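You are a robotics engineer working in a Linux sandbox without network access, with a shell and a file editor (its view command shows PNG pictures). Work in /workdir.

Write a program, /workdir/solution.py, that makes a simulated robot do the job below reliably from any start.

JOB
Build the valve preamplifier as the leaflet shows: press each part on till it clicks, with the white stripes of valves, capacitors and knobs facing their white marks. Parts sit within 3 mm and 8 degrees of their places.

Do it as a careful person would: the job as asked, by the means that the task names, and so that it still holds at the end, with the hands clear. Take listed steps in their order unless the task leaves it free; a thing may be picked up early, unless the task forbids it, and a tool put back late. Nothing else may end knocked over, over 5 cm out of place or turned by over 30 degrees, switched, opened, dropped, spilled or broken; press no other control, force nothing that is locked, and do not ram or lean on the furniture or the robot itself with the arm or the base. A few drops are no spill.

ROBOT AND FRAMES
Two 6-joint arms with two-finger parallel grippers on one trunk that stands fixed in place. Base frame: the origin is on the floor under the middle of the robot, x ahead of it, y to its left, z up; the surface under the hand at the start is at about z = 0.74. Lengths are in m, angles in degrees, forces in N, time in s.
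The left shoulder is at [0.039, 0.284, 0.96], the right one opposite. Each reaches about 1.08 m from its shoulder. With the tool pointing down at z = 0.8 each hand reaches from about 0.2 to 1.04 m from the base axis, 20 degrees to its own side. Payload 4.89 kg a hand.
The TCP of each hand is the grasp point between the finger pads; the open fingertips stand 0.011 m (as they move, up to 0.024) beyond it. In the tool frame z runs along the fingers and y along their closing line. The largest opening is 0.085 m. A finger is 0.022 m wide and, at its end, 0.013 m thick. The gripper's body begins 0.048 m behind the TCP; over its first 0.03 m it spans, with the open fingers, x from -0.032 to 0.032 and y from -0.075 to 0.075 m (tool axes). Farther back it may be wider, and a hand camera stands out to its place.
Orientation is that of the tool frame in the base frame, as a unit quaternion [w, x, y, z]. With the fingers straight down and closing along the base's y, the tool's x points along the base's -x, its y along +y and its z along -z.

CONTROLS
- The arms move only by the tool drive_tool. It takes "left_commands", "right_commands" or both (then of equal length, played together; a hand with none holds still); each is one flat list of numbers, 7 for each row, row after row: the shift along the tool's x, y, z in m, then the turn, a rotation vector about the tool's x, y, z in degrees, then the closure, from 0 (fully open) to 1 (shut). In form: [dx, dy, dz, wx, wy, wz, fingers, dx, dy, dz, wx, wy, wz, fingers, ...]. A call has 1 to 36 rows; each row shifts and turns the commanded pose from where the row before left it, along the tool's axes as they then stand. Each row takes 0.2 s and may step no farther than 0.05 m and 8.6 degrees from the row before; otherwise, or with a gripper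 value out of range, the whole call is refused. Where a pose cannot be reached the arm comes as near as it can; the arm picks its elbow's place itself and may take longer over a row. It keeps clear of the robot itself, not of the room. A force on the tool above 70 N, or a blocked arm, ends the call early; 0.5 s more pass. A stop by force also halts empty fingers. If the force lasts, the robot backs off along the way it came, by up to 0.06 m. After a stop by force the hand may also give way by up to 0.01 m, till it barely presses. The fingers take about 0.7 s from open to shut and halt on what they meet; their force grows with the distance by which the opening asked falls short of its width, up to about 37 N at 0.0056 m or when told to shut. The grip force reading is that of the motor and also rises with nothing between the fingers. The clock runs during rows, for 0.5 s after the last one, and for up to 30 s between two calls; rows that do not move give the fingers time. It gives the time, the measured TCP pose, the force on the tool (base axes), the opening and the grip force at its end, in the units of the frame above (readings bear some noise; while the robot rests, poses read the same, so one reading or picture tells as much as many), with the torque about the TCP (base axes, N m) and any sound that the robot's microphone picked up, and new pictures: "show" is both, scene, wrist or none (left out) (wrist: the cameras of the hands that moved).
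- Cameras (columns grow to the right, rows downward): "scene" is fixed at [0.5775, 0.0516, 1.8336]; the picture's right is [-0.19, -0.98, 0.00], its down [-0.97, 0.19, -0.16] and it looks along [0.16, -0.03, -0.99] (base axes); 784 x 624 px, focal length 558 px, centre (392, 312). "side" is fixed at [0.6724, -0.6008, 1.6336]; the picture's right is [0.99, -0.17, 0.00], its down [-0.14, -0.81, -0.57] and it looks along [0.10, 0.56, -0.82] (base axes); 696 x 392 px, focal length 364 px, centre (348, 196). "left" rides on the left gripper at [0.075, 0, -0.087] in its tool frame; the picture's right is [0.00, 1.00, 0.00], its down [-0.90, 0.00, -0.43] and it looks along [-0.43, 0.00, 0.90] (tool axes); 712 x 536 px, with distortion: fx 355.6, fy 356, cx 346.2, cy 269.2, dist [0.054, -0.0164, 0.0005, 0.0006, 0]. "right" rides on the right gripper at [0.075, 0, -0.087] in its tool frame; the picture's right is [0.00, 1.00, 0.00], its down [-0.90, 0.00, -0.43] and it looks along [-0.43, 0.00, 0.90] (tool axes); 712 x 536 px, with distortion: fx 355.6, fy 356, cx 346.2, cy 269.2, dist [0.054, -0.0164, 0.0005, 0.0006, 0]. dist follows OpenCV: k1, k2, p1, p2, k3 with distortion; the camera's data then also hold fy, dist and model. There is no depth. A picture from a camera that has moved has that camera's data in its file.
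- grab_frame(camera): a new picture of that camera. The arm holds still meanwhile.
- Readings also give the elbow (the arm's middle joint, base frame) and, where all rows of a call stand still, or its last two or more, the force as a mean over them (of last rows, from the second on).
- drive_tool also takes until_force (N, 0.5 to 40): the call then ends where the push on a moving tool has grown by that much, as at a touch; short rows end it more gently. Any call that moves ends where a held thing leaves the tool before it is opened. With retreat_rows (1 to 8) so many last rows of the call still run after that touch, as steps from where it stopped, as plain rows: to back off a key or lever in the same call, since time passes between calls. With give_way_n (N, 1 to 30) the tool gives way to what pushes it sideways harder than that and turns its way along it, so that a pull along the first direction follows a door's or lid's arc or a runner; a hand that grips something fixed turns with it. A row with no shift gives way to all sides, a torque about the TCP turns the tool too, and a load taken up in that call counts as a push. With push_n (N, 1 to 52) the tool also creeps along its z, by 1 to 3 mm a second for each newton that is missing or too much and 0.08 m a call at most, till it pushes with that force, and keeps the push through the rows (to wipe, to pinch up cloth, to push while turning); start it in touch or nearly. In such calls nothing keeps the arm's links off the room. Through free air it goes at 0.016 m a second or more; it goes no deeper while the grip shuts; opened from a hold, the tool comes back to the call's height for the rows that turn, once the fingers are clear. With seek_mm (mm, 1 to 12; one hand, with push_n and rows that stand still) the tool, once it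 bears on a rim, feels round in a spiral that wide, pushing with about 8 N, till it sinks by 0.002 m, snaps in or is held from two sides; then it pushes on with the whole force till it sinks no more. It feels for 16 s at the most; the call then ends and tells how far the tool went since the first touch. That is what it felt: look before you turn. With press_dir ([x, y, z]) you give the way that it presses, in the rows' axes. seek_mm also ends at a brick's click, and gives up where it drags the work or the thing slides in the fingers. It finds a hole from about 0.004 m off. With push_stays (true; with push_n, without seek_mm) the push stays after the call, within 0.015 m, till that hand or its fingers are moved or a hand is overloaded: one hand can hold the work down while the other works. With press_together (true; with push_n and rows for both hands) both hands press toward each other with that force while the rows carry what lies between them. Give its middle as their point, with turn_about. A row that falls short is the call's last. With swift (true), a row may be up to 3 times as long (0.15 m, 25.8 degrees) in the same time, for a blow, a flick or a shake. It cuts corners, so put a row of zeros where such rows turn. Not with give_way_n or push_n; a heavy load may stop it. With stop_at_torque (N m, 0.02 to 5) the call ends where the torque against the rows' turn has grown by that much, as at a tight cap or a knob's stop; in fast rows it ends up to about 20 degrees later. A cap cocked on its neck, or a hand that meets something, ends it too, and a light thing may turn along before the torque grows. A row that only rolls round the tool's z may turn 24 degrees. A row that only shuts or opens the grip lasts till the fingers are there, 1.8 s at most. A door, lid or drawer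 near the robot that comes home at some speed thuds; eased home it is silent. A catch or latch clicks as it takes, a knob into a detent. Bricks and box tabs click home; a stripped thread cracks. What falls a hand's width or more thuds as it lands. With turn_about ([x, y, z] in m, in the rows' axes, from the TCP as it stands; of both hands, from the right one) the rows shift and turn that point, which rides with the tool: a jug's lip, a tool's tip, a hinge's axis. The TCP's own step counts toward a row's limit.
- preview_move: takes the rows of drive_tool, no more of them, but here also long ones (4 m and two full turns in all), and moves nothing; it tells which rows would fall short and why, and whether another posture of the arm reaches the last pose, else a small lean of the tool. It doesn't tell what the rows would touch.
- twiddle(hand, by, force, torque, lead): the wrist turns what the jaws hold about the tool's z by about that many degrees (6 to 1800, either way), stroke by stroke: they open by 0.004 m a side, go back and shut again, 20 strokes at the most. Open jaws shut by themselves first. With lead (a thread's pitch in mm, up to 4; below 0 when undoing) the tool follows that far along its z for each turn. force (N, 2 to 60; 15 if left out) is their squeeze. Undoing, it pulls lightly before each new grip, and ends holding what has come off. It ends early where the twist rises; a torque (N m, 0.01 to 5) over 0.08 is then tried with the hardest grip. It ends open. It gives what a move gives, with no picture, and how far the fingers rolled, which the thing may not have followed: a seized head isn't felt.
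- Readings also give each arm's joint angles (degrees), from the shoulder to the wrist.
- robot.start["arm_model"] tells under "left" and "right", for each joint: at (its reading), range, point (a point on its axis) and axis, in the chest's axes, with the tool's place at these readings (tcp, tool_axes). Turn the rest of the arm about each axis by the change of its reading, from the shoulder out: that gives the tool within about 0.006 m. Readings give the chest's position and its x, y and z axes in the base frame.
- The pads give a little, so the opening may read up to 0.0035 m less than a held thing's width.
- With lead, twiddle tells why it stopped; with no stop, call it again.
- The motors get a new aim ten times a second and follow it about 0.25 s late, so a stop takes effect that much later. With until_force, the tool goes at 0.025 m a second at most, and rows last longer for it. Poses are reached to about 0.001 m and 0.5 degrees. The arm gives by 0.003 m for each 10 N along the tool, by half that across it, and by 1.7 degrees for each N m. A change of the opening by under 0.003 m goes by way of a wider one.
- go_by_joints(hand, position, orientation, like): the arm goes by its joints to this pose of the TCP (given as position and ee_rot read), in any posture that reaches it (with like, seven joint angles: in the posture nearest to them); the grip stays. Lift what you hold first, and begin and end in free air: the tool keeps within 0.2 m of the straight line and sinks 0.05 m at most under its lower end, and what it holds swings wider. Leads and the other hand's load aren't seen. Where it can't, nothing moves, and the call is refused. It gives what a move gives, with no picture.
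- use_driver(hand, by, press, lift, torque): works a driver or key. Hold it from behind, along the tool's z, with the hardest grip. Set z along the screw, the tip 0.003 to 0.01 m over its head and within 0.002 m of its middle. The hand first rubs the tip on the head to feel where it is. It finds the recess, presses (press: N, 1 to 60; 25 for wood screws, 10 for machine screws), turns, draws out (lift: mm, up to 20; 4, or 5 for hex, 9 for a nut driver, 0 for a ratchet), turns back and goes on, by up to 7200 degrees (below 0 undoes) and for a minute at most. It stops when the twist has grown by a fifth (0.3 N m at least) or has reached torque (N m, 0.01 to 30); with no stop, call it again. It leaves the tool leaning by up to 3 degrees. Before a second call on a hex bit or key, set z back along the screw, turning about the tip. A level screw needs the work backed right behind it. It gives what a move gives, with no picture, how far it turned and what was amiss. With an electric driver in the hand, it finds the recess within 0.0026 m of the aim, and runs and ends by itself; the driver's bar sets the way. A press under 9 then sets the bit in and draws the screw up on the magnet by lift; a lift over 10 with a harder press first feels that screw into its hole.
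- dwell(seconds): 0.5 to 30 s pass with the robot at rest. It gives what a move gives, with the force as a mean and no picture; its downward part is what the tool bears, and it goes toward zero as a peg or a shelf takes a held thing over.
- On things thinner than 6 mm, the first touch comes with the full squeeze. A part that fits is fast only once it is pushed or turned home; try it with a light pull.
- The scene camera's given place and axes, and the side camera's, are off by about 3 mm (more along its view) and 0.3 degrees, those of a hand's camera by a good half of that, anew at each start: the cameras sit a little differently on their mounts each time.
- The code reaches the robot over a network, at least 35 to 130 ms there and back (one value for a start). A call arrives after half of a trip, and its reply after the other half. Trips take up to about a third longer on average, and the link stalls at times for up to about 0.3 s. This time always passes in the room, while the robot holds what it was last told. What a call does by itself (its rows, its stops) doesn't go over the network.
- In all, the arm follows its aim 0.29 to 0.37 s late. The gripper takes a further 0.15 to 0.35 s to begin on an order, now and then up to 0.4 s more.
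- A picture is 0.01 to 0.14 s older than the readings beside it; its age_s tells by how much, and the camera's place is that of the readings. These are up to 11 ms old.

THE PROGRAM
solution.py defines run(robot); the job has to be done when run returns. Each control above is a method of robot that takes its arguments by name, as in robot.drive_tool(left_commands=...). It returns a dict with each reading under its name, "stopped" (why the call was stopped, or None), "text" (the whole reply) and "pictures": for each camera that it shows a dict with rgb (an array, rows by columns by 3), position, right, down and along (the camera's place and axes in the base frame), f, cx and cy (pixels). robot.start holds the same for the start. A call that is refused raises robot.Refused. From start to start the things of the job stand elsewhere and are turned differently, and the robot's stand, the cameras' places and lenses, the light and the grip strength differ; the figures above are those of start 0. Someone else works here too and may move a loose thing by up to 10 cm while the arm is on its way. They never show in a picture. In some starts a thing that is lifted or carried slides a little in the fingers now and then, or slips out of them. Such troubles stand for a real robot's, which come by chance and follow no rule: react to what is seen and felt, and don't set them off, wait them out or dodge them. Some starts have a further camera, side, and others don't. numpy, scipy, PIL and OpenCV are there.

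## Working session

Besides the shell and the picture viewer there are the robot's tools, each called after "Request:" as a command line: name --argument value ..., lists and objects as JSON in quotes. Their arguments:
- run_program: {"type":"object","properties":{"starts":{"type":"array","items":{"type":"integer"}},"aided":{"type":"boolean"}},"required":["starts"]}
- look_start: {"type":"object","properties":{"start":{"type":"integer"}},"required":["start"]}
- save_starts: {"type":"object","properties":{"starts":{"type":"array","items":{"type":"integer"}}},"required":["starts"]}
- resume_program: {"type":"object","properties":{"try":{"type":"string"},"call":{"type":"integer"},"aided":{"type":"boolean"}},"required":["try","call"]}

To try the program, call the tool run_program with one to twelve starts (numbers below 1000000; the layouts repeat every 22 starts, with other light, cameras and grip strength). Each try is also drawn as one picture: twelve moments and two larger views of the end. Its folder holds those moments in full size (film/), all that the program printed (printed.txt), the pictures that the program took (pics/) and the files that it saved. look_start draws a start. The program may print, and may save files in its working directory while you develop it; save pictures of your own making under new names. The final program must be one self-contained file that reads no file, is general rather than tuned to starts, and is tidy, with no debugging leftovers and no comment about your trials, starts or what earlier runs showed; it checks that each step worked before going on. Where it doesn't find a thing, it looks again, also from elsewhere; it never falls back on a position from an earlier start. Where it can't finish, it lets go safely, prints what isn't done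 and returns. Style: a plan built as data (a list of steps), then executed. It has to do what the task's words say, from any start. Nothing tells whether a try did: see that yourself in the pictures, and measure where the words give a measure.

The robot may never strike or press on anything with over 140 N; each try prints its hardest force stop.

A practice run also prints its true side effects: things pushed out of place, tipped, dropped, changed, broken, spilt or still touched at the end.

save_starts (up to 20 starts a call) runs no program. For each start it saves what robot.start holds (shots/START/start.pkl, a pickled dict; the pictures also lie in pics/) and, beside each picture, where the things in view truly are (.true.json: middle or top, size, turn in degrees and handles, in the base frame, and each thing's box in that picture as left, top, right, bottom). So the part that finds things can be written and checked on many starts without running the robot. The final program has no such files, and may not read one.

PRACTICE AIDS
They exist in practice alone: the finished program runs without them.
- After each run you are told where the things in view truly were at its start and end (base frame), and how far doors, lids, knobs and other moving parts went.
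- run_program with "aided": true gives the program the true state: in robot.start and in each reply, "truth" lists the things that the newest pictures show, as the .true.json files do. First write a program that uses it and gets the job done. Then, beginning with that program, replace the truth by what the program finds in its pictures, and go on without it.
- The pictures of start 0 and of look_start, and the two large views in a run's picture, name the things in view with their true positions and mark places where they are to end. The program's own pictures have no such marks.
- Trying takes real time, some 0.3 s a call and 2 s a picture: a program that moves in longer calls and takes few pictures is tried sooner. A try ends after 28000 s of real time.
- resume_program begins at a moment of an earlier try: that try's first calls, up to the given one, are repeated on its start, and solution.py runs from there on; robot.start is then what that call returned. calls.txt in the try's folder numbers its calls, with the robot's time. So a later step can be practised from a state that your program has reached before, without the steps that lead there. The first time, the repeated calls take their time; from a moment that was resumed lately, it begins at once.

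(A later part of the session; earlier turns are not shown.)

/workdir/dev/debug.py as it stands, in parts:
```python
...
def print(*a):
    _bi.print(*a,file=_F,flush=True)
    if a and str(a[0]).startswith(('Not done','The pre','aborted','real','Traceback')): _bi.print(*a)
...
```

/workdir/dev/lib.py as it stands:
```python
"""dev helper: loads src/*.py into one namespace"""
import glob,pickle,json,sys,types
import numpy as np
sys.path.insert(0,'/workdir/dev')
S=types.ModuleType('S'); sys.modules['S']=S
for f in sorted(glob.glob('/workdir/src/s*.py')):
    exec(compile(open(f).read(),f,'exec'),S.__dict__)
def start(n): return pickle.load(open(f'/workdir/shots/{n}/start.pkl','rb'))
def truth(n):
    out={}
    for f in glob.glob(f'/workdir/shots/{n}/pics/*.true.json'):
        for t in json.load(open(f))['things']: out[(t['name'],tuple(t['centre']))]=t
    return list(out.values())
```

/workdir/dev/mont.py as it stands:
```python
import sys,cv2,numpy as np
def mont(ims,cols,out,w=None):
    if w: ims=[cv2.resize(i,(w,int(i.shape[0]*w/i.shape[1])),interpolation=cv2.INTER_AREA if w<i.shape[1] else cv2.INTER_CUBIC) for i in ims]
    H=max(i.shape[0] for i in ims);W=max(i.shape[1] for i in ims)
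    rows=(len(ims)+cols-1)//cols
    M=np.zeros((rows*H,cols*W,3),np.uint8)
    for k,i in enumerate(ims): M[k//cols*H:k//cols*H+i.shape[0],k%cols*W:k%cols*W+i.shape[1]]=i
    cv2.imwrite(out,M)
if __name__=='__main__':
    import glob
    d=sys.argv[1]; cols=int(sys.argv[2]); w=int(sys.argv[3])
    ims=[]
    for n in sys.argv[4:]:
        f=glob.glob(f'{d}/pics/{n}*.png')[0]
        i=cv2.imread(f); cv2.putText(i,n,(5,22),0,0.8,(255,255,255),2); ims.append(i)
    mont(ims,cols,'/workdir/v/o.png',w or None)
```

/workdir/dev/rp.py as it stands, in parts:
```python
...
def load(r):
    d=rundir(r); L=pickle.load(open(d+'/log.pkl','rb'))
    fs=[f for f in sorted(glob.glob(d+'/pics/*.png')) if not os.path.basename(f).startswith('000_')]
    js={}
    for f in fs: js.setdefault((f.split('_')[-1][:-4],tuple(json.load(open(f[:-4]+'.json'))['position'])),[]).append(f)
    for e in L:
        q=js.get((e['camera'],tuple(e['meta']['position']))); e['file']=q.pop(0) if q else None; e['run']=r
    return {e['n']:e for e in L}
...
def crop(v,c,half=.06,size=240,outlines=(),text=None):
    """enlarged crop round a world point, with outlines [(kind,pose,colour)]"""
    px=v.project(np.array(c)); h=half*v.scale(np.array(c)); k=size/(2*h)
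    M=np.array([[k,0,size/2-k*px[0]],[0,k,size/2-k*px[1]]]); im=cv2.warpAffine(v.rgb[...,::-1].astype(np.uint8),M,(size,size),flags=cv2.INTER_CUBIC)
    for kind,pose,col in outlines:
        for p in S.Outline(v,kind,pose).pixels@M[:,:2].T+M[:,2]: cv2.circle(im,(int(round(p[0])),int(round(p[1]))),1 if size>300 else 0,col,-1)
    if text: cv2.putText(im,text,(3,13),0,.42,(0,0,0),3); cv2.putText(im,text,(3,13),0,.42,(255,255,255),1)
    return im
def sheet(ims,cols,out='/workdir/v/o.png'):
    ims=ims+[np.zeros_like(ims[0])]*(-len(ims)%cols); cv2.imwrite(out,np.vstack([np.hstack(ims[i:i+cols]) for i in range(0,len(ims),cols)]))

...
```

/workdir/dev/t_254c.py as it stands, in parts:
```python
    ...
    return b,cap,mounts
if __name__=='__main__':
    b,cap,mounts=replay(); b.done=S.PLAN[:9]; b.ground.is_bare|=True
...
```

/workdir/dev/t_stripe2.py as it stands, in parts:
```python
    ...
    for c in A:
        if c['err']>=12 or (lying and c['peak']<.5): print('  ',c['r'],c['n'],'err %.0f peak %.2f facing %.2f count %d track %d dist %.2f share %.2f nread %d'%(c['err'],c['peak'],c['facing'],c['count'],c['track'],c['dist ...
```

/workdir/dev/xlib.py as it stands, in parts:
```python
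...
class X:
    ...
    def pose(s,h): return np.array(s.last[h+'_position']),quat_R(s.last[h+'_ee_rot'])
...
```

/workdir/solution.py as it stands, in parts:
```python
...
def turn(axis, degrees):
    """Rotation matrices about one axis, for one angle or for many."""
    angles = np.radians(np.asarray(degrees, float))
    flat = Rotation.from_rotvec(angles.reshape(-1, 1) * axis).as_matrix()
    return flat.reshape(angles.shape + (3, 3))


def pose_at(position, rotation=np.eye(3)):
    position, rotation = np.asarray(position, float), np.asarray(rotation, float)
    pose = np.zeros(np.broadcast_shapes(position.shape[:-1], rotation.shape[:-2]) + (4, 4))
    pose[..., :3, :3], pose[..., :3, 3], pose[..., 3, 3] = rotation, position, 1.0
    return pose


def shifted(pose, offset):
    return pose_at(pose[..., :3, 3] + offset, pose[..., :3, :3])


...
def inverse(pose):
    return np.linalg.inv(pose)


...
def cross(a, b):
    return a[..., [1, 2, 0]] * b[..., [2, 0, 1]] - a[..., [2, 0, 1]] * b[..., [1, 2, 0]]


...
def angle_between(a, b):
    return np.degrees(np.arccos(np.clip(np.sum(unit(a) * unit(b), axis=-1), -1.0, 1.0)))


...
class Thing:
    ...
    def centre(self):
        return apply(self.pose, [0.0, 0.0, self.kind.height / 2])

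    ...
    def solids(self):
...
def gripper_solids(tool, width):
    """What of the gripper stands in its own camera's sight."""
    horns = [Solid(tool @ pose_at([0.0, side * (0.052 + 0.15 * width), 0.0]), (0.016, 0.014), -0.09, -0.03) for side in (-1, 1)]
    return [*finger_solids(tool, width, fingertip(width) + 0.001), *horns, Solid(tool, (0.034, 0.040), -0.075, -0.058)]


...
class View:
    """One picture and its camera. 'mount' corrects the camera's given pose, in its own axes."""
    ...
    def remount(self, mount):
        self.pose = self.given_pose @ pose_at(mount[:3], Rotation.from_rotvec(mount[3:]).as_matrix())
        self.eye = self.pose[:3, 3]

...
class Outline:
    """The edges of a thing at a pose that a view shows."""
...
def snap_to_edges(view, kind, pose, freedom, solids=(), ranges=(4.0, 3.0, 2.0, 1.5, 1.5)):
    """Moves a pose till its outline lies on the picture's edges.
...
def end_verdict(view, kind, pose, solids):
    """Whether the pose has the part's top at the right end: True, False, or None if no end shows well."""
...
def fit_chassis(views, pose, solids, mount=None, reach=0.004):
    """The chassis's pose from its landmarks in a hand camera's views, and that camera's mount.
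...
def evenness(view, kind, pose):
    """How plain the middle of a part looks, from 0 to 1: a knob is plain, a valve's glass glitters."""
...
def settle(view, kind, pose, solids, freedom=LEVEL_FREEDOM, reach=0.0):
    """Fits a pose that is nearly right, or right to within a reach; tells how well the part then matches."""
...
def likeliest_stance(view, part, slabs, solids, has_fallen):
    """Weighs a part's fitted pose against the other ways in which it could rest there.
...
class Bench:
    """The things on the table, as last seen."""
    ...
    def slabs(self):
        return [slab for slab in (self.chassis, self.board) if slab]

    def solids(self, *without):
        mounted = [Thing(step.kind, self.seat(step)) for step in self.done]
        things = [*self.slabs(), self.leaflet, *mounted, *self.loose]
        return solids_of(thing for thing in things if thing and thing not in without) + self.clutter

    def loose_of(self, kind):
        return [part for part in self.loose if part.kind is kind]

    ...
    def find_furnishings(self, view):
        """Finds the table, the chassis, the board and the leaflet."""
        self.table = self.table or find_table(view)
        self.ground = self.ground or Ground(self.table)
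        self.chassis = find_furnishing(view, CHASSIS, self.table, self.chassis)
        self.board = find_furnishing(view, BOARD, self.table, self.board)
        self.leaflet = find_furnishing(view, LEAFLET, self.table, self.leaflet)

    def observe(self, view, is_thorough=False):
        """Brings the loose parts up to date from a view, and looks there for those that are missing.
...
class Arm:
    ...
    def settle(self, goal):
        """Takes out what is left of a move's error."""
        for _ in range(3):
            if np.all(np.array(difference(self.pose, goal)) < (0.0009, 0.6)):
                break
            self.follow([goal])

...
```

```bash
cd /workdir && cat > dev/t_265.py <<'E'
from rp import *
np.set_printoptions(precision=3,suppress=True)
d='/workdir/runs/033_start265/pics/'
num=lambda f:int(os.path.basename(f).split('_')[0])
fs=sorted(glob.glob(d+'*.png'),key=num)
def vw(f):
    m=json.load(open(f[:-4]+'.json')); v=S.View(dict(m,rgb=cv2.imread(f)[...,::-1]))
    if 'scene' not in f:
        a=S.CAMERA_AXIS; cam=S.pose_at(S.CAMERA_SEAT,np.stack([S.Y,np.cross(a,S.Y),a],axis=1))
        v.tool=v.given_pose@S.inverse(cam); v.screens=S.gripper_solids(v.tool,0.085)
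    return v
def st(p): return 'c %s z %s top %d face %d cert %.2f seen %.2f'%(p.centre,p.pose[:3,2].round(2),p.knows_top,p.knows_face,p.certainty,p.seen_from)
def show(b,tag):
    print(tag,'board',b.board and b.board.pose[:3,3]); 
    for p in b.loose_of(S.VALVE): print('     ',st(p))
def replay(last=145,verbose=True):
    b=S.Bench(); v=vw([f for f in fs if 'scene' in f and num(f)>0][0]); b.find_furnishings(v); b.observe(v,True)
    show(b,'scene'); mounts={}; used=set(); sm=np.zeros(6)
    for hand in ('right','left'):
        ff=[f for f in fs if hand in f and num(f)>0][:3]; vs=[vw(f) for f in ff]; used|=set(ff)
        pose,mounts[hand]=S.fit_chassis(vs,b.chassis.pose,b.solids(b.chassis),reach=.024)
        if b.chassis.seen_from>S.CLOSE:
            err=pose[:3,3]-b.chassis.pose[:3,3]; sm[:3]+=err@v.pose[:3,:3]
            for t in (b.board,b.leaflet,*b.loose):
                if t.seen_from>.5: t.pose=S.shifted(t.pose,err)
        b.chassis.pose,b.chassis.seen_from=pose,.22
        for f,x in zip(ff,vs): b.observe(x)
        show(b,hand)
    for f in fs:
        n=num(f)
        if n<=4 or n>last or 'side' in f or f in used or 74<=n<=115: continue
        if n==123:
            b.done=[s for s in S.PLAN if s.kind is S.VALVE][:2]
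            b.loose=[p for p in b.loose if not(p.kind is S.VALVE and (p.centre[1]>.4 or p.centre[1]<.05))]
        v=vw(f)
        if 'scene' in f: v.remount(sm); b.find_furnishings(v); b.observe(v,True)
        else: v.remount(mounts['left' if 'left' in f else 'right']); b.observe(v)
        if verbose: show(b,n)
    return b,mounts
if __name__=='__main__': replay()
E
time dev/dv t_265.py; sed -n 1025,1200p solution.py
```

```text
scene board [0.799 0.324 0.74 ]
      c [0.761 0.474 0.786] z [0. 0. 1.] top 0 face 0 cert 0.00 seen 1.24
      c [0.654 0.012 0.786] z [0. 0. 1.] top 0 face 0 cert 0.00 seen 1.06
      c [0.763 0.289 0.791] z [0. 0. 1.] top 0 face 0 cert 0.00 seen 1.14
right board [0.8   0.311 0.74 ]
      c [0.762 0.462 0.786] z [0. 0. 1.] top 0 face 0 cert 0.00 seen 1.24
      c [ 0.655 -0.001  0.786] z [0. 0. 1.] top 0 face 0 cert 0.00 seen 1.06
      c [0.764 0.276 0.791] z [0. 0. 1.] top 0 face 0 cert 0.00 seen 1.14
left board [0.8   0.311 0.74 ]
      c [0.762 0.462 0.786] z [0. 0. 1.] top 0 face 0 cert 0.00 seen 1.24
      c [0.654 0.006 0.786] z [0. 0. 1.] top 1 face 1 cert 0.30 seen 0.24
      c [0.764 0.276 0.791] z [0. 0. 1.] top 0 face 0 cert 0.00 seen 1.14
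25 board [0.8   0.311 0.74 ]
      c [0.762 0.462 0.786] z [0. 0. 1.] top 0 face 0 cert 0.00 seen 1.24
      c [0.654 0.006 0.786] z [0. 0. 1.] top 1 face 1 cert 0.30 seen 0.24
      c [0.764 0.276 0.791] z [0. 0. 1.] top 0 face 0 cert 0.00 seen 1.14
27 board [0.8   0.311 0.74 ]
      c [0.762 0.462 0.786] z [0. 0. 1.] top 0 face 0 cert 0.00 seen 1.24
      c [0.654 0.006 0.786] z [0. 0. 1.] top 1 face 1 cert 0.30 seen 0.24
      c [0.764 0.276 0.791] z [0. 0. 1.] top 0 face 0 cert 0.00 seen 1.14
30 board [0.794 0.319 0.74 ]
      c [0.761 0.468 0.786] z [0. 0. 1.] top 1 face 0 cert 0.20 seen 0.22
      c [0.654 0.006 0.786] z [0. 0. 1.] top 1 face 1 cert 0.30 seen 0.24
      c [0.764 0.276 0.791] z [0. 0. 1.] top 0 face 0 cert 0.00 seen 1.14
33 board [0.798 0.319 0.74 ]
      c [0.759 0.47  0.786] z [0. 0. 1.] top 1 face 0 cert 0.20 seen 0.21
      c [0.654 0.006 0.786] z [0. 0. 1.] top 1 face 1 cert 0.30 seen 0.24
      c [0.764 0.276 0.791] z [0. 0. 1.] top 0 face 0 cert 0.00 seen 1.14
38 board [0.798 0.319 0.74 ]
      c [0.76  0.47  0.786] z [0. 0. 1.] top 1 face 0 cert 0.20 seen 0.21
      c [0.654 0.006 0.786] z [0. 0. 1.] top 1 face 1 cert 0.30 seen 0.24
      c [0.764 0.276 0.791] z [0. 0. 1.] top 0 face 0 cert 0.00 seen 1.14
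42 board [0.798 0.319 0.74 ]
      c [0.759 0.47  0.786] z [0. 0. 1.] top 1 face 1 cert 0.20 seen 0.21
      c [0.654 0.006 0.786] z [0. 0. 1.] top 1 face 1 cert 0.30 seen 0.24
      c [0.764 0.276 0.791] z [0. 0. 1.] top 0 face 0 cert 0.00 seen 1.14
45 board [0.798 0.32  0.74 ]
      c [0.759 0.47  0.786] z [0. 0. 1.] top 1 face 1 cert 0.20 seen 0.21
      c [0.654 0.006 0.786] z [0. 0. 1.] top 1 face 1 cert 0.30 seen 0.24
      c [0.763 0.283 0.791] z [0. 0. 1.] top 1 face 0 cert 0.13 seen 0.18
47 board [0.798 0.32  0.74 ]
      c [0.759 0.47  0.786] z [0. 0. 1.] top 1 face 1 cert 0.20 seen 0.21
      c [0.654 0.006 0.786] z [0. 0. 1.] top 1 face 1 cert 0.30 seen 0.24
      c [0.806 0.297 0.771] z [0.97 0.25 0.  ] top 1 face 0 cert 0.00 seen 0.17
50 board [0.798 0.32  0.74 ]
      c [0.759 0.47  0.786] z [0. 0. 1.] top 1 face 1 cert 0.20 seen 0.21
      c [0.654 0.006 0.786] z [0. 0. 1.] top 1 face 1 cert 0.30 seen 0.24
      c [0.808 0.266 0.771] z [ 0.94 -0.35  0.  ] top 1 face 0 cert 0.06 seen 0.26
53 board [0.798 0.32  0.74 ]
      c [0.759 0.47  0.786] z [0. 0. 1.] top 1 face 1 cert 0.20 seen 0.21
      c [0.654 0.006 0.786] z [0. 0. 1.] top 1 face 1 cert 0.30 seen 0.24
55 board [0.798 0.32  0.74 ]
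      c [0.759 0.47  0.786] z [0. 0. 1.] top 1 face 1 cert 0.20 seen 0.21
      c [0.654 0.006 0.786] z [0. 0. 1.] top 1 face 1 cert 0.30 seen 0.24
58 board [0.798 0.32  0.74 ]
      c [0.759 0.47  0.786] z [0. 0. 1.] top 1 face 1 cert 0.20 seen 0.21
      c [0.655 0.006 0.786] z [0. 0. 1.] top 1 face 1 cert 0.30 seen 0.14
60 board [0.799 0.32  0.74 ]
      c [0.759 0.47  0.786] z [0. 0. 1.] top 1 face 1 cert 0.20 seen 0.21
      c [0.655 0.006 0.786] z [0. 0. 1.] top 1 face 1 cert 0.30 seen 0.14
63 board [0.799 0.32  0.74 ]
      c [0.759 0.47  0.786] z [0. 0. 1.] top 1 face 1 cert 0.20 seen 0.21
      c [0.655 0.006 0.786] z [0. 0. 1.] top 1 face 1 cert 0.30 seen 0.14
65 board [0.799 0.32  0.74 ]
      c [0.759 0.47  0.786] z [0. 0. 1.] top 1 face 1 cert 0.20 seen 0.21
      c [0.655 0.006 0.786] z [0. 0. 1.] top 1 face 1 cert 0.30 seen 0.14
67 board [0.799 0.32  0.74 ]
      c [0.759 0.47  0.786] z [0. 0. 1.] top 1 face 1 cert 0.20 seen 0.21
      c [0.655 0.006 0.786] z [0. 0. 1.] top 1 face 1 cert 0.30 seen 0.14
70 board [0.799 0.32  0.74 ]
      c [0.759 0.47  0.786] z [0. 0. 1.] top 1 face 1 cert 0.20 seen 0.21
      c [0.655 0.006 0.786] z [0. 0. 1.] top 1 face 1 cert 0.30 seen 0.14
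123 board [0.799 0.32  0.74 ]
      c [0.764 0.276 0.791] z [0. 0. 1.] top 0 face 0 cert 0.00 seen 1.14
125 board [0.798 0.32  0.74 ]
      c [0.776 0.276 0.791] z [0. 0. 1.] top 1 face 0 cert 0.19 seen 0.18
127 board [0.798 0.32  0.74 ]
130 board [0.798 0.32  0.74 ]
      c [0.764 0.276 0.791] z [0. 0. 1.] top 0 face 0 cert 0.00 seen 1.14
132 board [0.798 0.32  0.74 ]
      c [0.776 0.275 0.791] z [0. 0. 1.] top 1 face 0 cert 0.18 seen 0.17
134 board [0.798 0.32  0.74 ]
137 board [0.798 0.32  0.74 ]
139 board [0.798 0.32  0.74 ]
141 board [0.798 0.32  0.74 ]
      c [0.763 0.285 0.791] z [0. 0. 1.] top 1 face 1 cert 0.00 seen 0.22
145 board [0.799 0.319 0.74 ]
      c [0.763 0.285 0.791] z [0. 0. 1.] top 1 face 1 cert 0.00 seen 0.22
# ------------------------------------------------------------------ finding the parts

SURE, NEW, FOUND, LOST = 0.75, 0.62, 0.52, 0.42      # the matches at which a part is trusted, believed, confirmed and given up


def resting_poses(kind):
    """The ways in which a part may rest with its middle over the origin, and how unlikely each is if it never fell."""
    yaws = np.arange(0.0, 180.0, 15.0)
    standing = [0.0] if kind.is_round else yaws
    poses = [(pose_at(kind.pins * Z, turn(Z, yaw)), 0.0) for yaw in standing if kind is not CAPACITOR]
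    if kind.pins and kind is not VALVE:
        poses += [(pose_at(kind.height * Z, turn(Z, yaw) @ DOWNWARD), 0.12) for yaw in standing]
    for roll, yaw in itertools.product((0,) if kind.is_round else (0, 1), np.r_[yaws, yaws + 180.0] if kind is VALVE else yaws):
        rotation = turn(Z, yaw) @ turn(Y, 90.0) @ turn(Z, 90.0 * roll)
        poses.append((pose_at(kind.half[roll] * Z - rotation[:, 2] * kind.height / 2, rotation),
                      0.0 if kind is CAPACITOR else 0.1))
    return poses


def holes_of(board):
    return [apply(board.pose, [x, y, BOARD.height]) for x, y, _ in BOARD_HOLES] if board else []


def guesses_at(view, kind, pixel, slabs):
    """Poses of a part that would show at this pixel, on the table or on a slab, and how unlikely each is."""
    levels = [(None, 0.0), *((slab, slab.kind.height) for slab in slabs), *((slab, SOCKET_TOP) for slab in slabs if slab.kind is CHASSIS)]
    guesses = []
    for (slab, level), (pose, penalty) in itertools.product(levels, resting_poses(kind)):
        middle = apply(pose, [0.0, 0.0, kind.height / 2])
        place = view.on_level(pixel, TABLE + level + middle[2])
        if [other for other in slabs if other.is_under(place)] == ([slab] if slab else []):
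            guesses.append((shifted(pose, place - middle), penalty + (0.06 if slab else 0.0)))
    return guesses


def guesses_in_holes(kind, slabs):
    """For each of the board's holes, the poses of a part that stands with its pins in it."""
    holes = [hole for slab in slabs if slab.kind is BOARD and kind.pins for hole in holes_of(slab)]
    yaws = [0.0] if kind.is_round else np.arange(0.0, 180.0, 15.0)
    return [(hole + kind.height / 2 * Z, [(pose_at(hole, turn(Z, yaw)), 0.0) for yaw in yaws]) for hole in holes]


def patch_middles(view, kind, patches):
    """Middles of those patches that are about a part's size, and of the halves of the bigger ones."""
    count, labels, stats, middles = cv2.connectedComponentsWithStats(patches)
    for index in range(1, count):
        left, top, width, height, area = stats[index]
        scale = view.scale(view.on_level(middles[index], TABLE + kind.height / 2))
        share = area / (2 * kind.half[0] * max(kind.height, 2 * kind.half[0]) * scale ** 2)
        is_cut = min(left, top, *(view.size - [left + width, top + height])) == 0
        if 0.06 < share < (1.5 if is_cut else 5.0):
            yield middles[index]
            if share > 1.0:
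                pixels = np.argwhere(labels == index)[:, ::-1].astype(np.float32)
                along = (pixels - middles[index]) @ np.linalg.svd(pixels - middles[index], full_matrices=False)[2][0]
                yield from (pixels[along * side > 0.25 * along.std()].mean(axis=0) for side in (-1, 1))


def seeds_of(view, kind, free):
    """Pixels at which a part may show, by its colour. A dark part is also sought with thin shadows cut away."""
    likeness = np.maximum(view.likeness(kind.colour), (kind is BLACK_KNOB) * view.likeness(kind.second_colour))
    patches, scale, seeds = (likeness * free > 0.5).astype(np.uint8), view.scale(view.on_level(view.middle, TABLE)), []
    for operation, radius in ((cv2.MORPH_CLOSE, 0.004), (cv2.MORPH_OPEN, 0.009))[:1 + (kind.colour == 'dark')]:
        disc = cv2.getStructuringElement(cv2.MORPH_ELLIPSE, (2 * int(radius * scale) + 1,) * 2)
        patches = cv2.morphologyEx(patches, operation, disc)
        seeds += [middle for middle in patch_middles(view, kind, patches)
                  if all(length(middle - seed) > 0.008 * scale for seed in seeds)]
    return seeds


def evenness(view, kind, pose):
    """How plain the middle of a part looks, from 0 to 1: a knob is plain, a valve's glass glitters."""
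    centre = apply(pose, [0.0, 0.0, kind.height - (VALVE_GLASS if kind is VALVE else 0.0)])
    disc = square_grid(1.0, 0.125).reshape(-1, 2)
    pixels = view.project(centre) + disc[length(disc) < 1.0] * 0.0105 * view.scale(centre)
    logs = np.log(sample(view.rgb, pixels).mean(axis=1) + 15.0)
    return ramp(-np.median(np.abs(logs - np.median(logs))), -0.16, -0.07)


def settle(view, kind, pose, solids, freedom=LEVEL_FREEDOM, reach=0.0):
    """Fits a pose that is nearly right, or right to within a reach; tells how well the part then matches."""
    ranges = [pixels for pixels in (9.0, 6.0) if pixels < reach * view.scale(pose[:3, 3])] + [4.0, 3.0, 2.0, 1.5, 1.5]
    score, pose = snap_to_edges(view, kind, pose, freedom, solids, ranges)
    if kind.colour == 'dark' and pose[2, 2] > 0.98:
        score -= 0.25 * abs(evenness(view, kind, pose) - (kind is BLACK_KNOB))
    return score, pose


def is_same_stance(kind, first, second):
    """Whether two poses put a part's body alike, but for its place on the level."""
    rise = apply(first, kind.height / 2 * Z)[2] - apply(second, kind.height / 2 * Z)[2]
    agreement = first[:3, 2] @ second[:3, 2]
    agreement = agreement if kind is VALVE else abs(agreement) * (kind.is_round or abs(first[:3, 0] @ second[:3, 0]))
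    return abs(rise) < 0.008 and agreement > 0.9


def best_fits(view, kind, guesses, reach, solids, count):
    """The guesses that match best, each of another stance, fitted to the view: (match, unlikeliness, pose)."""
    tries, fits = [(*search(view, kind, pose, reach, solids), penalty) for pose, penalty in guesses], []
    for score, pose, penalty in sorted(tries, key=lambda item: item[2] - item[0]):
        if score > 0.3 and len(fits) < count and not any(is_same_stance(kind, pose, other) for *_, other in fits):
            score, pose = settle(view, kind, pose, solids, reach=0.005)
            fits.append((score, penalty, pose))
    return fits


def find_parts(view, kind, free, slabs, solids, odds):
    """Parts of one kind where the picture is free, in poses no more unlikely than 'odds': (match, kind, pose)."""
    groups = [(guesses_at(view, kind, pixel, slabs), 1.1 * kind.half[0]) for pixel in seeds_of(view, kind, free)]
    groups += [(guesses, 0.008) for middle, guesses in guesses_in_holes(kind, slabs)
               if sample(free, view.project(middle)) > 0.5 and view.sees(middle[None])[0]]
    found = []
    for guesses, reach in groups:
        for score, penalty, pose in best_fits(view, kind, [guess for guess in guesses if guess[1] <= odds], reach, solids, 3):
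            hidden = 1.0 - Outline(view, kind, pose, solids).share
            found.append((score - penalty - 0.5 * max(hidden - 0.15, 0.0), kind, pose))
    return found


def likeliest_stance(view, part, slabs, solids, has_fallen):
    """Weighs a part's fitted pose against the other ways in which it could rest there.

    Gives the best one's match and pose, and its lead over the next.
    """
    kind, pixel, scale = part.kind, view.project(part.centre), view.scale(part.centre)
    near = cv2.circle(np.zeros_like(view.usable), tuple(pixel.round().astype(int).tolist()), int(0.065 * scale), 1.0, -1)
    seeds = [seed for seed in seeds_of(view, kind, near)[:1] if 0.006 < length(seed - pixel) / scale < 0.035]
    guesses = [guess for place in (pixel, *seeds) for guess in guesses_at(view, kind, place, slabs)]
    for middle, poses in guesses_in_holes(kind, slabs):
        guesses += poses if length(view.project(middle) - pixel) < 0.015 * scale else []
    guesses = [(pose, 0.0 if has_fallen else penalty) for pose, penalty in guesses]
    own = min([penalty for pose, penalty in guesses if is_same_stance(kind, pose, part.pose)], default=0.0)
    if kind.is_round and part.is_upright:
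        guesses = [guess for guess in guesses if not is_same_stance(kind, guess[0], part.pose)]
    fits = []
    for score, penalty, pose in [(settle(view, kind, part.pose, solids)[0], own - 0.03, part.pose),
                                 *best_fits(view, kind, guesses, 0.012, solids, 4)]:
        is_wrong_way_up = kind.pins and abs(pose[2, 2]) > 0.9 and end_verdict(view, kind, pose, solids) is False
        fits.append((score - penalty - (0.2 if is_wrong_way_up else 0.0), score, pose))
    merit, score, pose = max(fits, key=lambda fit: fit[0])
    return score, pose, merit - max([fit[0] for fit in fits if not is_same_stance(kind, fit[2], pose)], default=0.0)


def propped_poses(kind):
    """The ways in which a part may lie with an end or a long edge propped up, with its middle at the origin."""
    slants = list(itertools.product((-20.0, 20.0), (0.0,) if kind.is_round else (0.0, 90.0)))
    slants += [(0.0, roll) for roll in (30.0, 60.0, 120.0, 150.0) if not kind.is_round]
    return [pose_at(np.zeros(3), turn(Z, yaw) @ turn(Y, 90.0 + pitch) @ turn(Z, roll)) @ pose_at(-kind.height / 2 * Z)
            for (pitch, roll), yaw in itertools.product(slants, np.arange(0.0, 360.0 if kind is VALVE else 180.0, 15.0))]


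def grounded(view, kind, pose, level):
    """The pose moved along the line of sight till the part's lowest point lies on a level."""
    part = Thing(kind, pose)
    rise = level - part.skin()[:, 2].min()
    return shifted(pose, view.on_level(view.project(part.centre), part.centre[2] + rise) - part.centre)


def leaning_fit(view, part, solids, props):
    """The best match of a part that leans on one of the props, about where it seems to be, and that pose."""
    kind, skin, poses = part.kind, part.skin(), [part.pose]
    lowest = skin[:, 2].min()
    props = [prop for prop in props if prop.distance(skin).min() < 0.02 and prop.corners()[:, 2].max() > lowest + 0.006]
    if props and not (kind.is_round and part.is_upright):
        guesses = [(grounded(view, kind, shifted(pose, part.centre), lowest), 0.0) for pose in propped_poses(kind)]
        poses += [pose for *_, pose in best_fits(view, kind, guesses, 0.012, solids, 3)]
    best = 0.0, part.pose
    for pose in poses if props else ():
        score, pose = settle(view, kind, pose, solids, FULL_FREEDOM, 0.005)
        leaning = Thing(kind, grounded(view, kind, pose, lowest))
        gap = min(prop.distance(leaning.skin(0.004)).min() for prop in props)
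        if score > best[0] and abs(gap) < 0.004 and not leaning.is_upright:
            best = score, leaning.pose
    return best


real	1m26.258s
user	1m25.080s
sys	0m2.181s
```

```bash
cd /workdir && cat > dev/t_265b.py <<'E'
from t_265 import *
import pickle
b,mounts=replay(45,False)
pickle.dump(mounts,open('/tmp/m265.pkl','wb'))
true=S.pose_at([.763,.284,.756],S.turn(S.Z,-117-90)); 
val=[p for p in b.loose_of(S.VALVE) if abs(p.centre[1]-.28)<.02][0]
true[2,3]=val.pose[2,3]; ims=[]
for n in (45,47,50,53,125,127,132,134,137,139,141,145):
    f=[f for f in fs if num(f)==n][0]; v=vw(f); v.remount(mounts['left' if 'left' in f else 'right'])
    sol=b.solids(val,b.board); o=S.Outline(v,S.VALVE,true,sol)
    sc,p=S.settle(v,S.VALVE,true,sol); raw=S.snap_to_edges(v,S.VALVE,true,S.LEVEL_FREEDOM,sol)[0]
    s2,best,lead=S.likeliest_stance(v,S.Thing(S.VALVE,p),b.slabs(),sol,False)
    print(n,'elev %.0f'%S.angle_between(v.eye-val.centre,S.Z),'share %.2f'%o.share,'true score %.2f raw %.2f even %.2f'%(sc,raw,S.evenness(v,S.VALVE,p)),p[:3,3],'| best %.2f'%s2,best[:3,3],best[:3,2],'lead %.2f'%lead,'end',S.end_verdict(v,S.VALVE,p,sol))
    ims.append(crop(v,val.centre,.07,330,[(S.VALVE,p,(0,255,0)),(S.VALVE,best,(255,0,255))],str(n)))
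sheet(ims,6,'/tmp/o265.png')
E
time dev/dv t_265b.py; sed -n 636,765p solution.py
```

```text
scene board [0.799 0.324 0.74 ]
      c [0.761 0.474 0.786] z [0. 0. 1.] top 0 face 0 cert 0.00 seen 1.24
      c [0.654 0.012 0.786] z [0. 0. 1.] top 0 face 0 cert 0.00 seen 1.06
      c [0.763 0.289 0.791] z [0. 0. 1.] top 0 face 0 cert 0.00 seen 1.14
right board [0.8   0.311 0.74 ]
      c [0.762 0.462 0.786] z [0. 0. 1.] top 0 face 0 cert 0.00 seen 1.24
      c [ 0.655 -0.001  0.786] z [0. 0. 1.] top 0 face 0 cert 0.00 seen 1.06
      c [0.764 0.276 0.791] z [0. 0. 1.] top 0 face 0 cert 0.00 seen 1.14
left board [0.8   0.311 0.74 ]
      c [0.762 0.462 0.786] z [0. 0. 1.] top 0 face 0 cert 0.00 seen 1.24
      c [0.654 0.006 0.786] z [0. 0. 1.] top 1 face 1 cert 0.30 seen 0.24
      c [0.764 0.276 0.791] z [0. 0. 1.] top 0 face 0 cert 0.00 seen 1.14
45 elev 56 share 1.00 true score 0.65 raw 0.65 even 0.00 [0.762 0.285 0.756] | best 0.65 [0.762 0.285 0.756] [0. 0. 1.] lead 0.14 end True
47 elev 56 share 1.00 true score 0.50 raw 0.50 even 0.00 [0.763 0.285 0.756] | best 0.70 [0.772 0.288 0.771] [0.969 0.246 0.   ] lead 0.01 end True
50 elev 61 share 1.00 true score 0.44 raw 0.44 even 0.00 [0.763 0.284 0.756] | best 0.44 [0.763 0.284 0.756] [0. 0. 1.] lead 0.02 end True
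53 elev 29 share 1.00 true score 0.58 raw 0.58 even 0.00 [0.763 0.285 0.756] | best 0.58 [0.763 0.285 0.756] [0. 0. 1.] lead 0.15 end True
125 elev 54 share 1.00 true score 0.43 raw 0.43 even 0.00 [0.763 0.284 0.756] | best 0.65 [0.768 0.279 0.771] [ 0.855 -0.518  0.   ] lead 0.02 end True
127 elev 55 share 1.00 true score 0.55 raw 0.55 even 0.00 [0.762 0.286 0.756] | best 0.55 [0.762 0.286 0.756] [0. 0. 1.] lead 0.13 end True
132 elev 54 share 1.00 true score 0.43 raw 0.43 even 0.00 [0.763 0.284 0.756] | best 0.66 [0.769 0.28  0.771] [ 0.866 -0.5    0.   ] lead 0.03 end True
134 elev 56 share 1.00 true score 0.57 raw 0.57 even 0.00 [0.762 0.284 0.756] | best 0.57 [0.762 0.284 0.756] [0. 0. 1.] lead 0.15 end True
137 elev 59 share 0.95 true score 0.48 raw 0.48 even 0.00 [0.764 0.285 0.756] | best 0.69 [0.777 0.288 0.771] [1.    0.005 0.   ] lead 0.02 end True
139 elev 46 share 0.88 true score 0.55 raw 0.55 even 0.00 [0.763 0.286 0.756] | best 0.64 [0.762 0.285 0.767] [0. 0. 1.] lead 0.00 end True
141 elev 27 share 1.00 true score 0.70 raw 0.70 even 0.00 [0.763 0.285 0.756] | best 0.70 [0.763 0.285 0.756] [0. 0. 1.] lead 0.14 end True
145 elev 44 share 0.52 true score 0.19 raw 0.44 even 1.00 [0.762 0.283 0.756] | best 0.49 [0.794 0.257 0.771] [-0.204  0.979  0.   ] lead 0.04 end True


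def valve_edges(eye):
    dome = (VALVE.height - VALVE_GLASS) * Z
    way, distance = unit(eye - dome), length(eye - dome)
    first = unit(cross(way, Z + 1e-3 * X))
    outward = RING[:, :1] * first + RING[:, 1:2] * cross(way, first)
    sine = VALVE_GLASS / distance
    points = dome + VALVE_GLASS * (sine * way + np.sqrt(1 - sine ** 2) * outward)
    crown = edge_rows(points, cross(way, outward), True)[points[:, 2] > dome[2]]
    collars = np.vstack([rim_edges(eye, radius, height, False) for radius, height in VALVE_RINGS])
    collars[:, 6] = False
    body = np.vstack([rim_edges(eye, VALVE.half[0], 0.0, eye[2] < 0.0), collars,
                      flank_edges(eye, VALVE.half[0], 0.0, VALVE_BASE),
                      flank_edges(eye, VALVE_GLASS, VALVE_BASE, dome[2])[::2]])
    behind = (length(cross(dome + 0.003 * Z - eye, unit(body[:, :3] - eye))) < VALVE_GLASS - 0.003) & (eye[2] > dome[2])
    return np.vstack([crown, body[~behind]])


def edges_of(kind, eye):
    """The edges that a thing shows to an eye, in its own frame."""
    if kind is VALVE:
        return valve_edges(eye)
    if kind is BOARD:
        holes = [edge_rows([x, y, kind.height] + radius * RING[::2], cross(Z, RING[::2]), False) for x, y, radius in BOARD_HOLES]
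        return np.vstack([box_edges(eye, kind.half, kind.height, 0.0, 0.008), *holes])
    if not kind.is_round:
        return box_edges(eye, kind.half, kind.height, 0.0015, 0.003 if kind.pins else 0.01)
    radius = kind.half[0]
    return np.vstack([rim_edges(eye, radius, 0.0, eye[2] < 0.0), flank_edges(eye, radius, 0.0, kind.height),
                      rim_edges(eye, radius, kind.height, eye[2] > kind.height)])


class Outline:
    """The edges of a thing at a pose that a view shows."""

    def __init__(self, view, kind, pose, solids=()):
        eye = local(pose, view.eye)
        rows = edges_of(kind, eye)
        points = apply(pose, rows[:, :3])
        seen = view.sees(points, solids)
        self.share = seen.mean()
        rows, self.points = rows[seen], points[seen]
        self.pixels = view.project(self.points)
        tangent = unit(view.project(self.points + 1e-4 * rows[:, 3:6] @ pose[:3, :3].T) - self.pixels)
        self.normals = tangent[:, ::-1] * [1.0, -1.0]
        middle = apply(pose, [0.0, 0.0, kind.height / 2])
        self.normals *= np.where(np.sum(self.normals * (self.pixels - view.project(middle)), axis=1) < 0, -1, 1)[:, None]
        self.outer = rows[:, 6] > 0.5
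        self.on_plate = (rows[self.outer, 2] < 0.002) & (eye[2] < 0.0 and kind in TRANSFORMERS)    # its dark underside shows
        self.may_glare = kind is BLACK_KNOB and pose[2, 2] > 0.98 and angle_between(view.eye - middle, Z) < 15.0
        self.span = 2 * min(*kind.half, 0.02) * view.scale(middle)


def match(view, kind, outline, shifts=np.zeros((1, 2))):
    """How well an outline, shifted in the picture, lies on edges and round the thing's colour (0 to 1)."""
    if outline.outer.sum() < 8:
        return np.zeros(len(shifts))
    pixels = outline.pixels + shifts[:, None]
    edge = ramp(view.edge_strength(pixels, outline.normals), 0.008, 0.05).mean(axis=1)
    offsets = np.array([-max(0.1 * outline.span, 1.2), -0.3 * outline.span, max(0.1 * outline.span, 2.0)])
    rings = pixels[:, outline.outer] + outline.normals[outline.outer] * offsets[:, None, None, None]
    own, second = (sample(view.likeness(colour), rings) for colour in (kind.colour, kind.second_colour))
    if outline.may_glare:
        own[:2] = np.maximum(own[:2], 0.75 * (second[:2] - second[2]))
    if outline.on_plate.any():
        own[:2] = np.maximum(own[:2], outline.on_plate * sample(view.likeness('dark'), rings[:2]))
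    inside = np.maximum(own[:2], 0.75 * second[:2]).mean(axis=(0, 2)) * ramp(own[:2].mean(axis=(0, 2)), -0.02, 0.08)
    return 0.45 * edge + 0.55 * np.maximum(inside - 0.7 * own[2].mean(axis=1), 0.0)


def strangeness(offsets, spread):
    """How many standard deviations long level offsets are."""
    return np.sqrt(np.sum((offsets[..., :2] @ np.linalg.inv(spread)) * offsets[..., :2], axis=-1))


def search(view, kind, pose, reach, solids=(), spread=None):
    """The best level shift of a pose within a reach, with its match. With a spread, likely shifts are favoured."""
    outline = Outline(view, kind, pose, solids)
    if outline.share < 0.3:
        return 0.0, pose
    middle = apply(pose, [0.0, 0.0, kind.height / 2])
    span = reach * view.scale(middle)
    shifts = square_grid(span, max(span / (7.0 if spread is None else 14.0), 1.0)).reshape(-1, 2)
    offsets = view.on_level(view.project(middle) + shifts, middle[2]) - middle
    shifts, offsets = (rows[length(offsets) < 1.5 * reach] for rows in (shifts, offsets))
    scores = match(view, kind, outline, shifts)
    if spread is not None:
        scores -= np.minimum(0.006 * strangeness(offsets, spread) ** 2, 0.1)
    return scores.max(), shifted(pose, offsets[scores.argmax()])


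LEVEL_FREEDOM = np.diag([0.005, 0.005, 0.0, 0.0, 0.0, 0.1])
FULL_FREEDOM = np.diag([0.005, 0.005, 0.004, 0.15, 0.15, 0.15])


def snap_to_edges(view, kind, pose, freedom, solids=(), ranges=(4.0, 3.0, 2.0, 1.5, 1.5)):
    """Moves a pose till its outline lies on the picture's edges.

    The columns of 'freedom' are the twists that it may make, each of a likely size.
    """
    start, pivot, amounts = pose, apply(pose, [0.0, 0.0, kind.height / 2]), np.zeros(freedom.shape[1])
    for reach in ranges:
        outline = Outline(view, kind, pose, solids)
        if len(outline.points) < 12:
            break
        offsets, normals = np.arange(-reach - 0.5, reach + 0.6, 0.25), outline.normals[:, None]
        strength = view.edge_strength(outline.pixels[:, None] + offsets[:, None] * normals, normals)
        is_peak = (strength[:, 1:-1] >= strength[:, :-2]) & (strength[:, 1:-1] > strength[:, 2:])
        merit = is_peak * np.sqrt(strength[:, 1:-1]) * np.exp(-0.5 * (offsets[1:-1] / reach) ** 2)
        peak = merit.argmax(axis=1) + 1
        around = np.take_along_axis(strength, np.clip(peak[:, None] + np.arange(-4, 5), 0, len(offsets) - 1), axis=1)
        bulk = np.maximum(around - 0.8 * around[:, 4:5], 1e-9)
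        misses = offsets[peak] + 0.25 * (bulk @ np.arange(-4, 5)) / bulk.sum(axis=1)
        trust = is_peak.any(axis=1) * ramp(around[:, 4], 0.008, 0.05) * np.where(outline.outer, 1.0, 0.5)
        motions = freedom[:3].T[:, None] + cross(freedom[3:].T[:, None], outline.points - pivot)
        jacobian = np.sum((view.project(outline.points + 0.01 * motions) - outline.pixels) * outline.normals, axis=-1).T * 100
        step = np.zeros_like(amounts)
        for _ in range(4):
            weights = trust / (1 + ((misses - jacobian @ step) / (0.3 * reach)) ** 2)
            step = np.linalg.solve(jacobian.T @ (jacobian * weights[:, None]) + np.eye(len(step)),
                                   jacobian.T @ (weights * misses) - amounts)
        amounts += step
        pose = twisted(start, freedom @ amounts, pivot)
    return match(view, kind, Outline(view, kind, pose, solids))[0], pose


# ------------------------------------------------------------------ stripes and ends

def end_verdict(view, kind, pose, solids):
real	0m53.963s
user	0m53.070s
sys	0m2.038s
```

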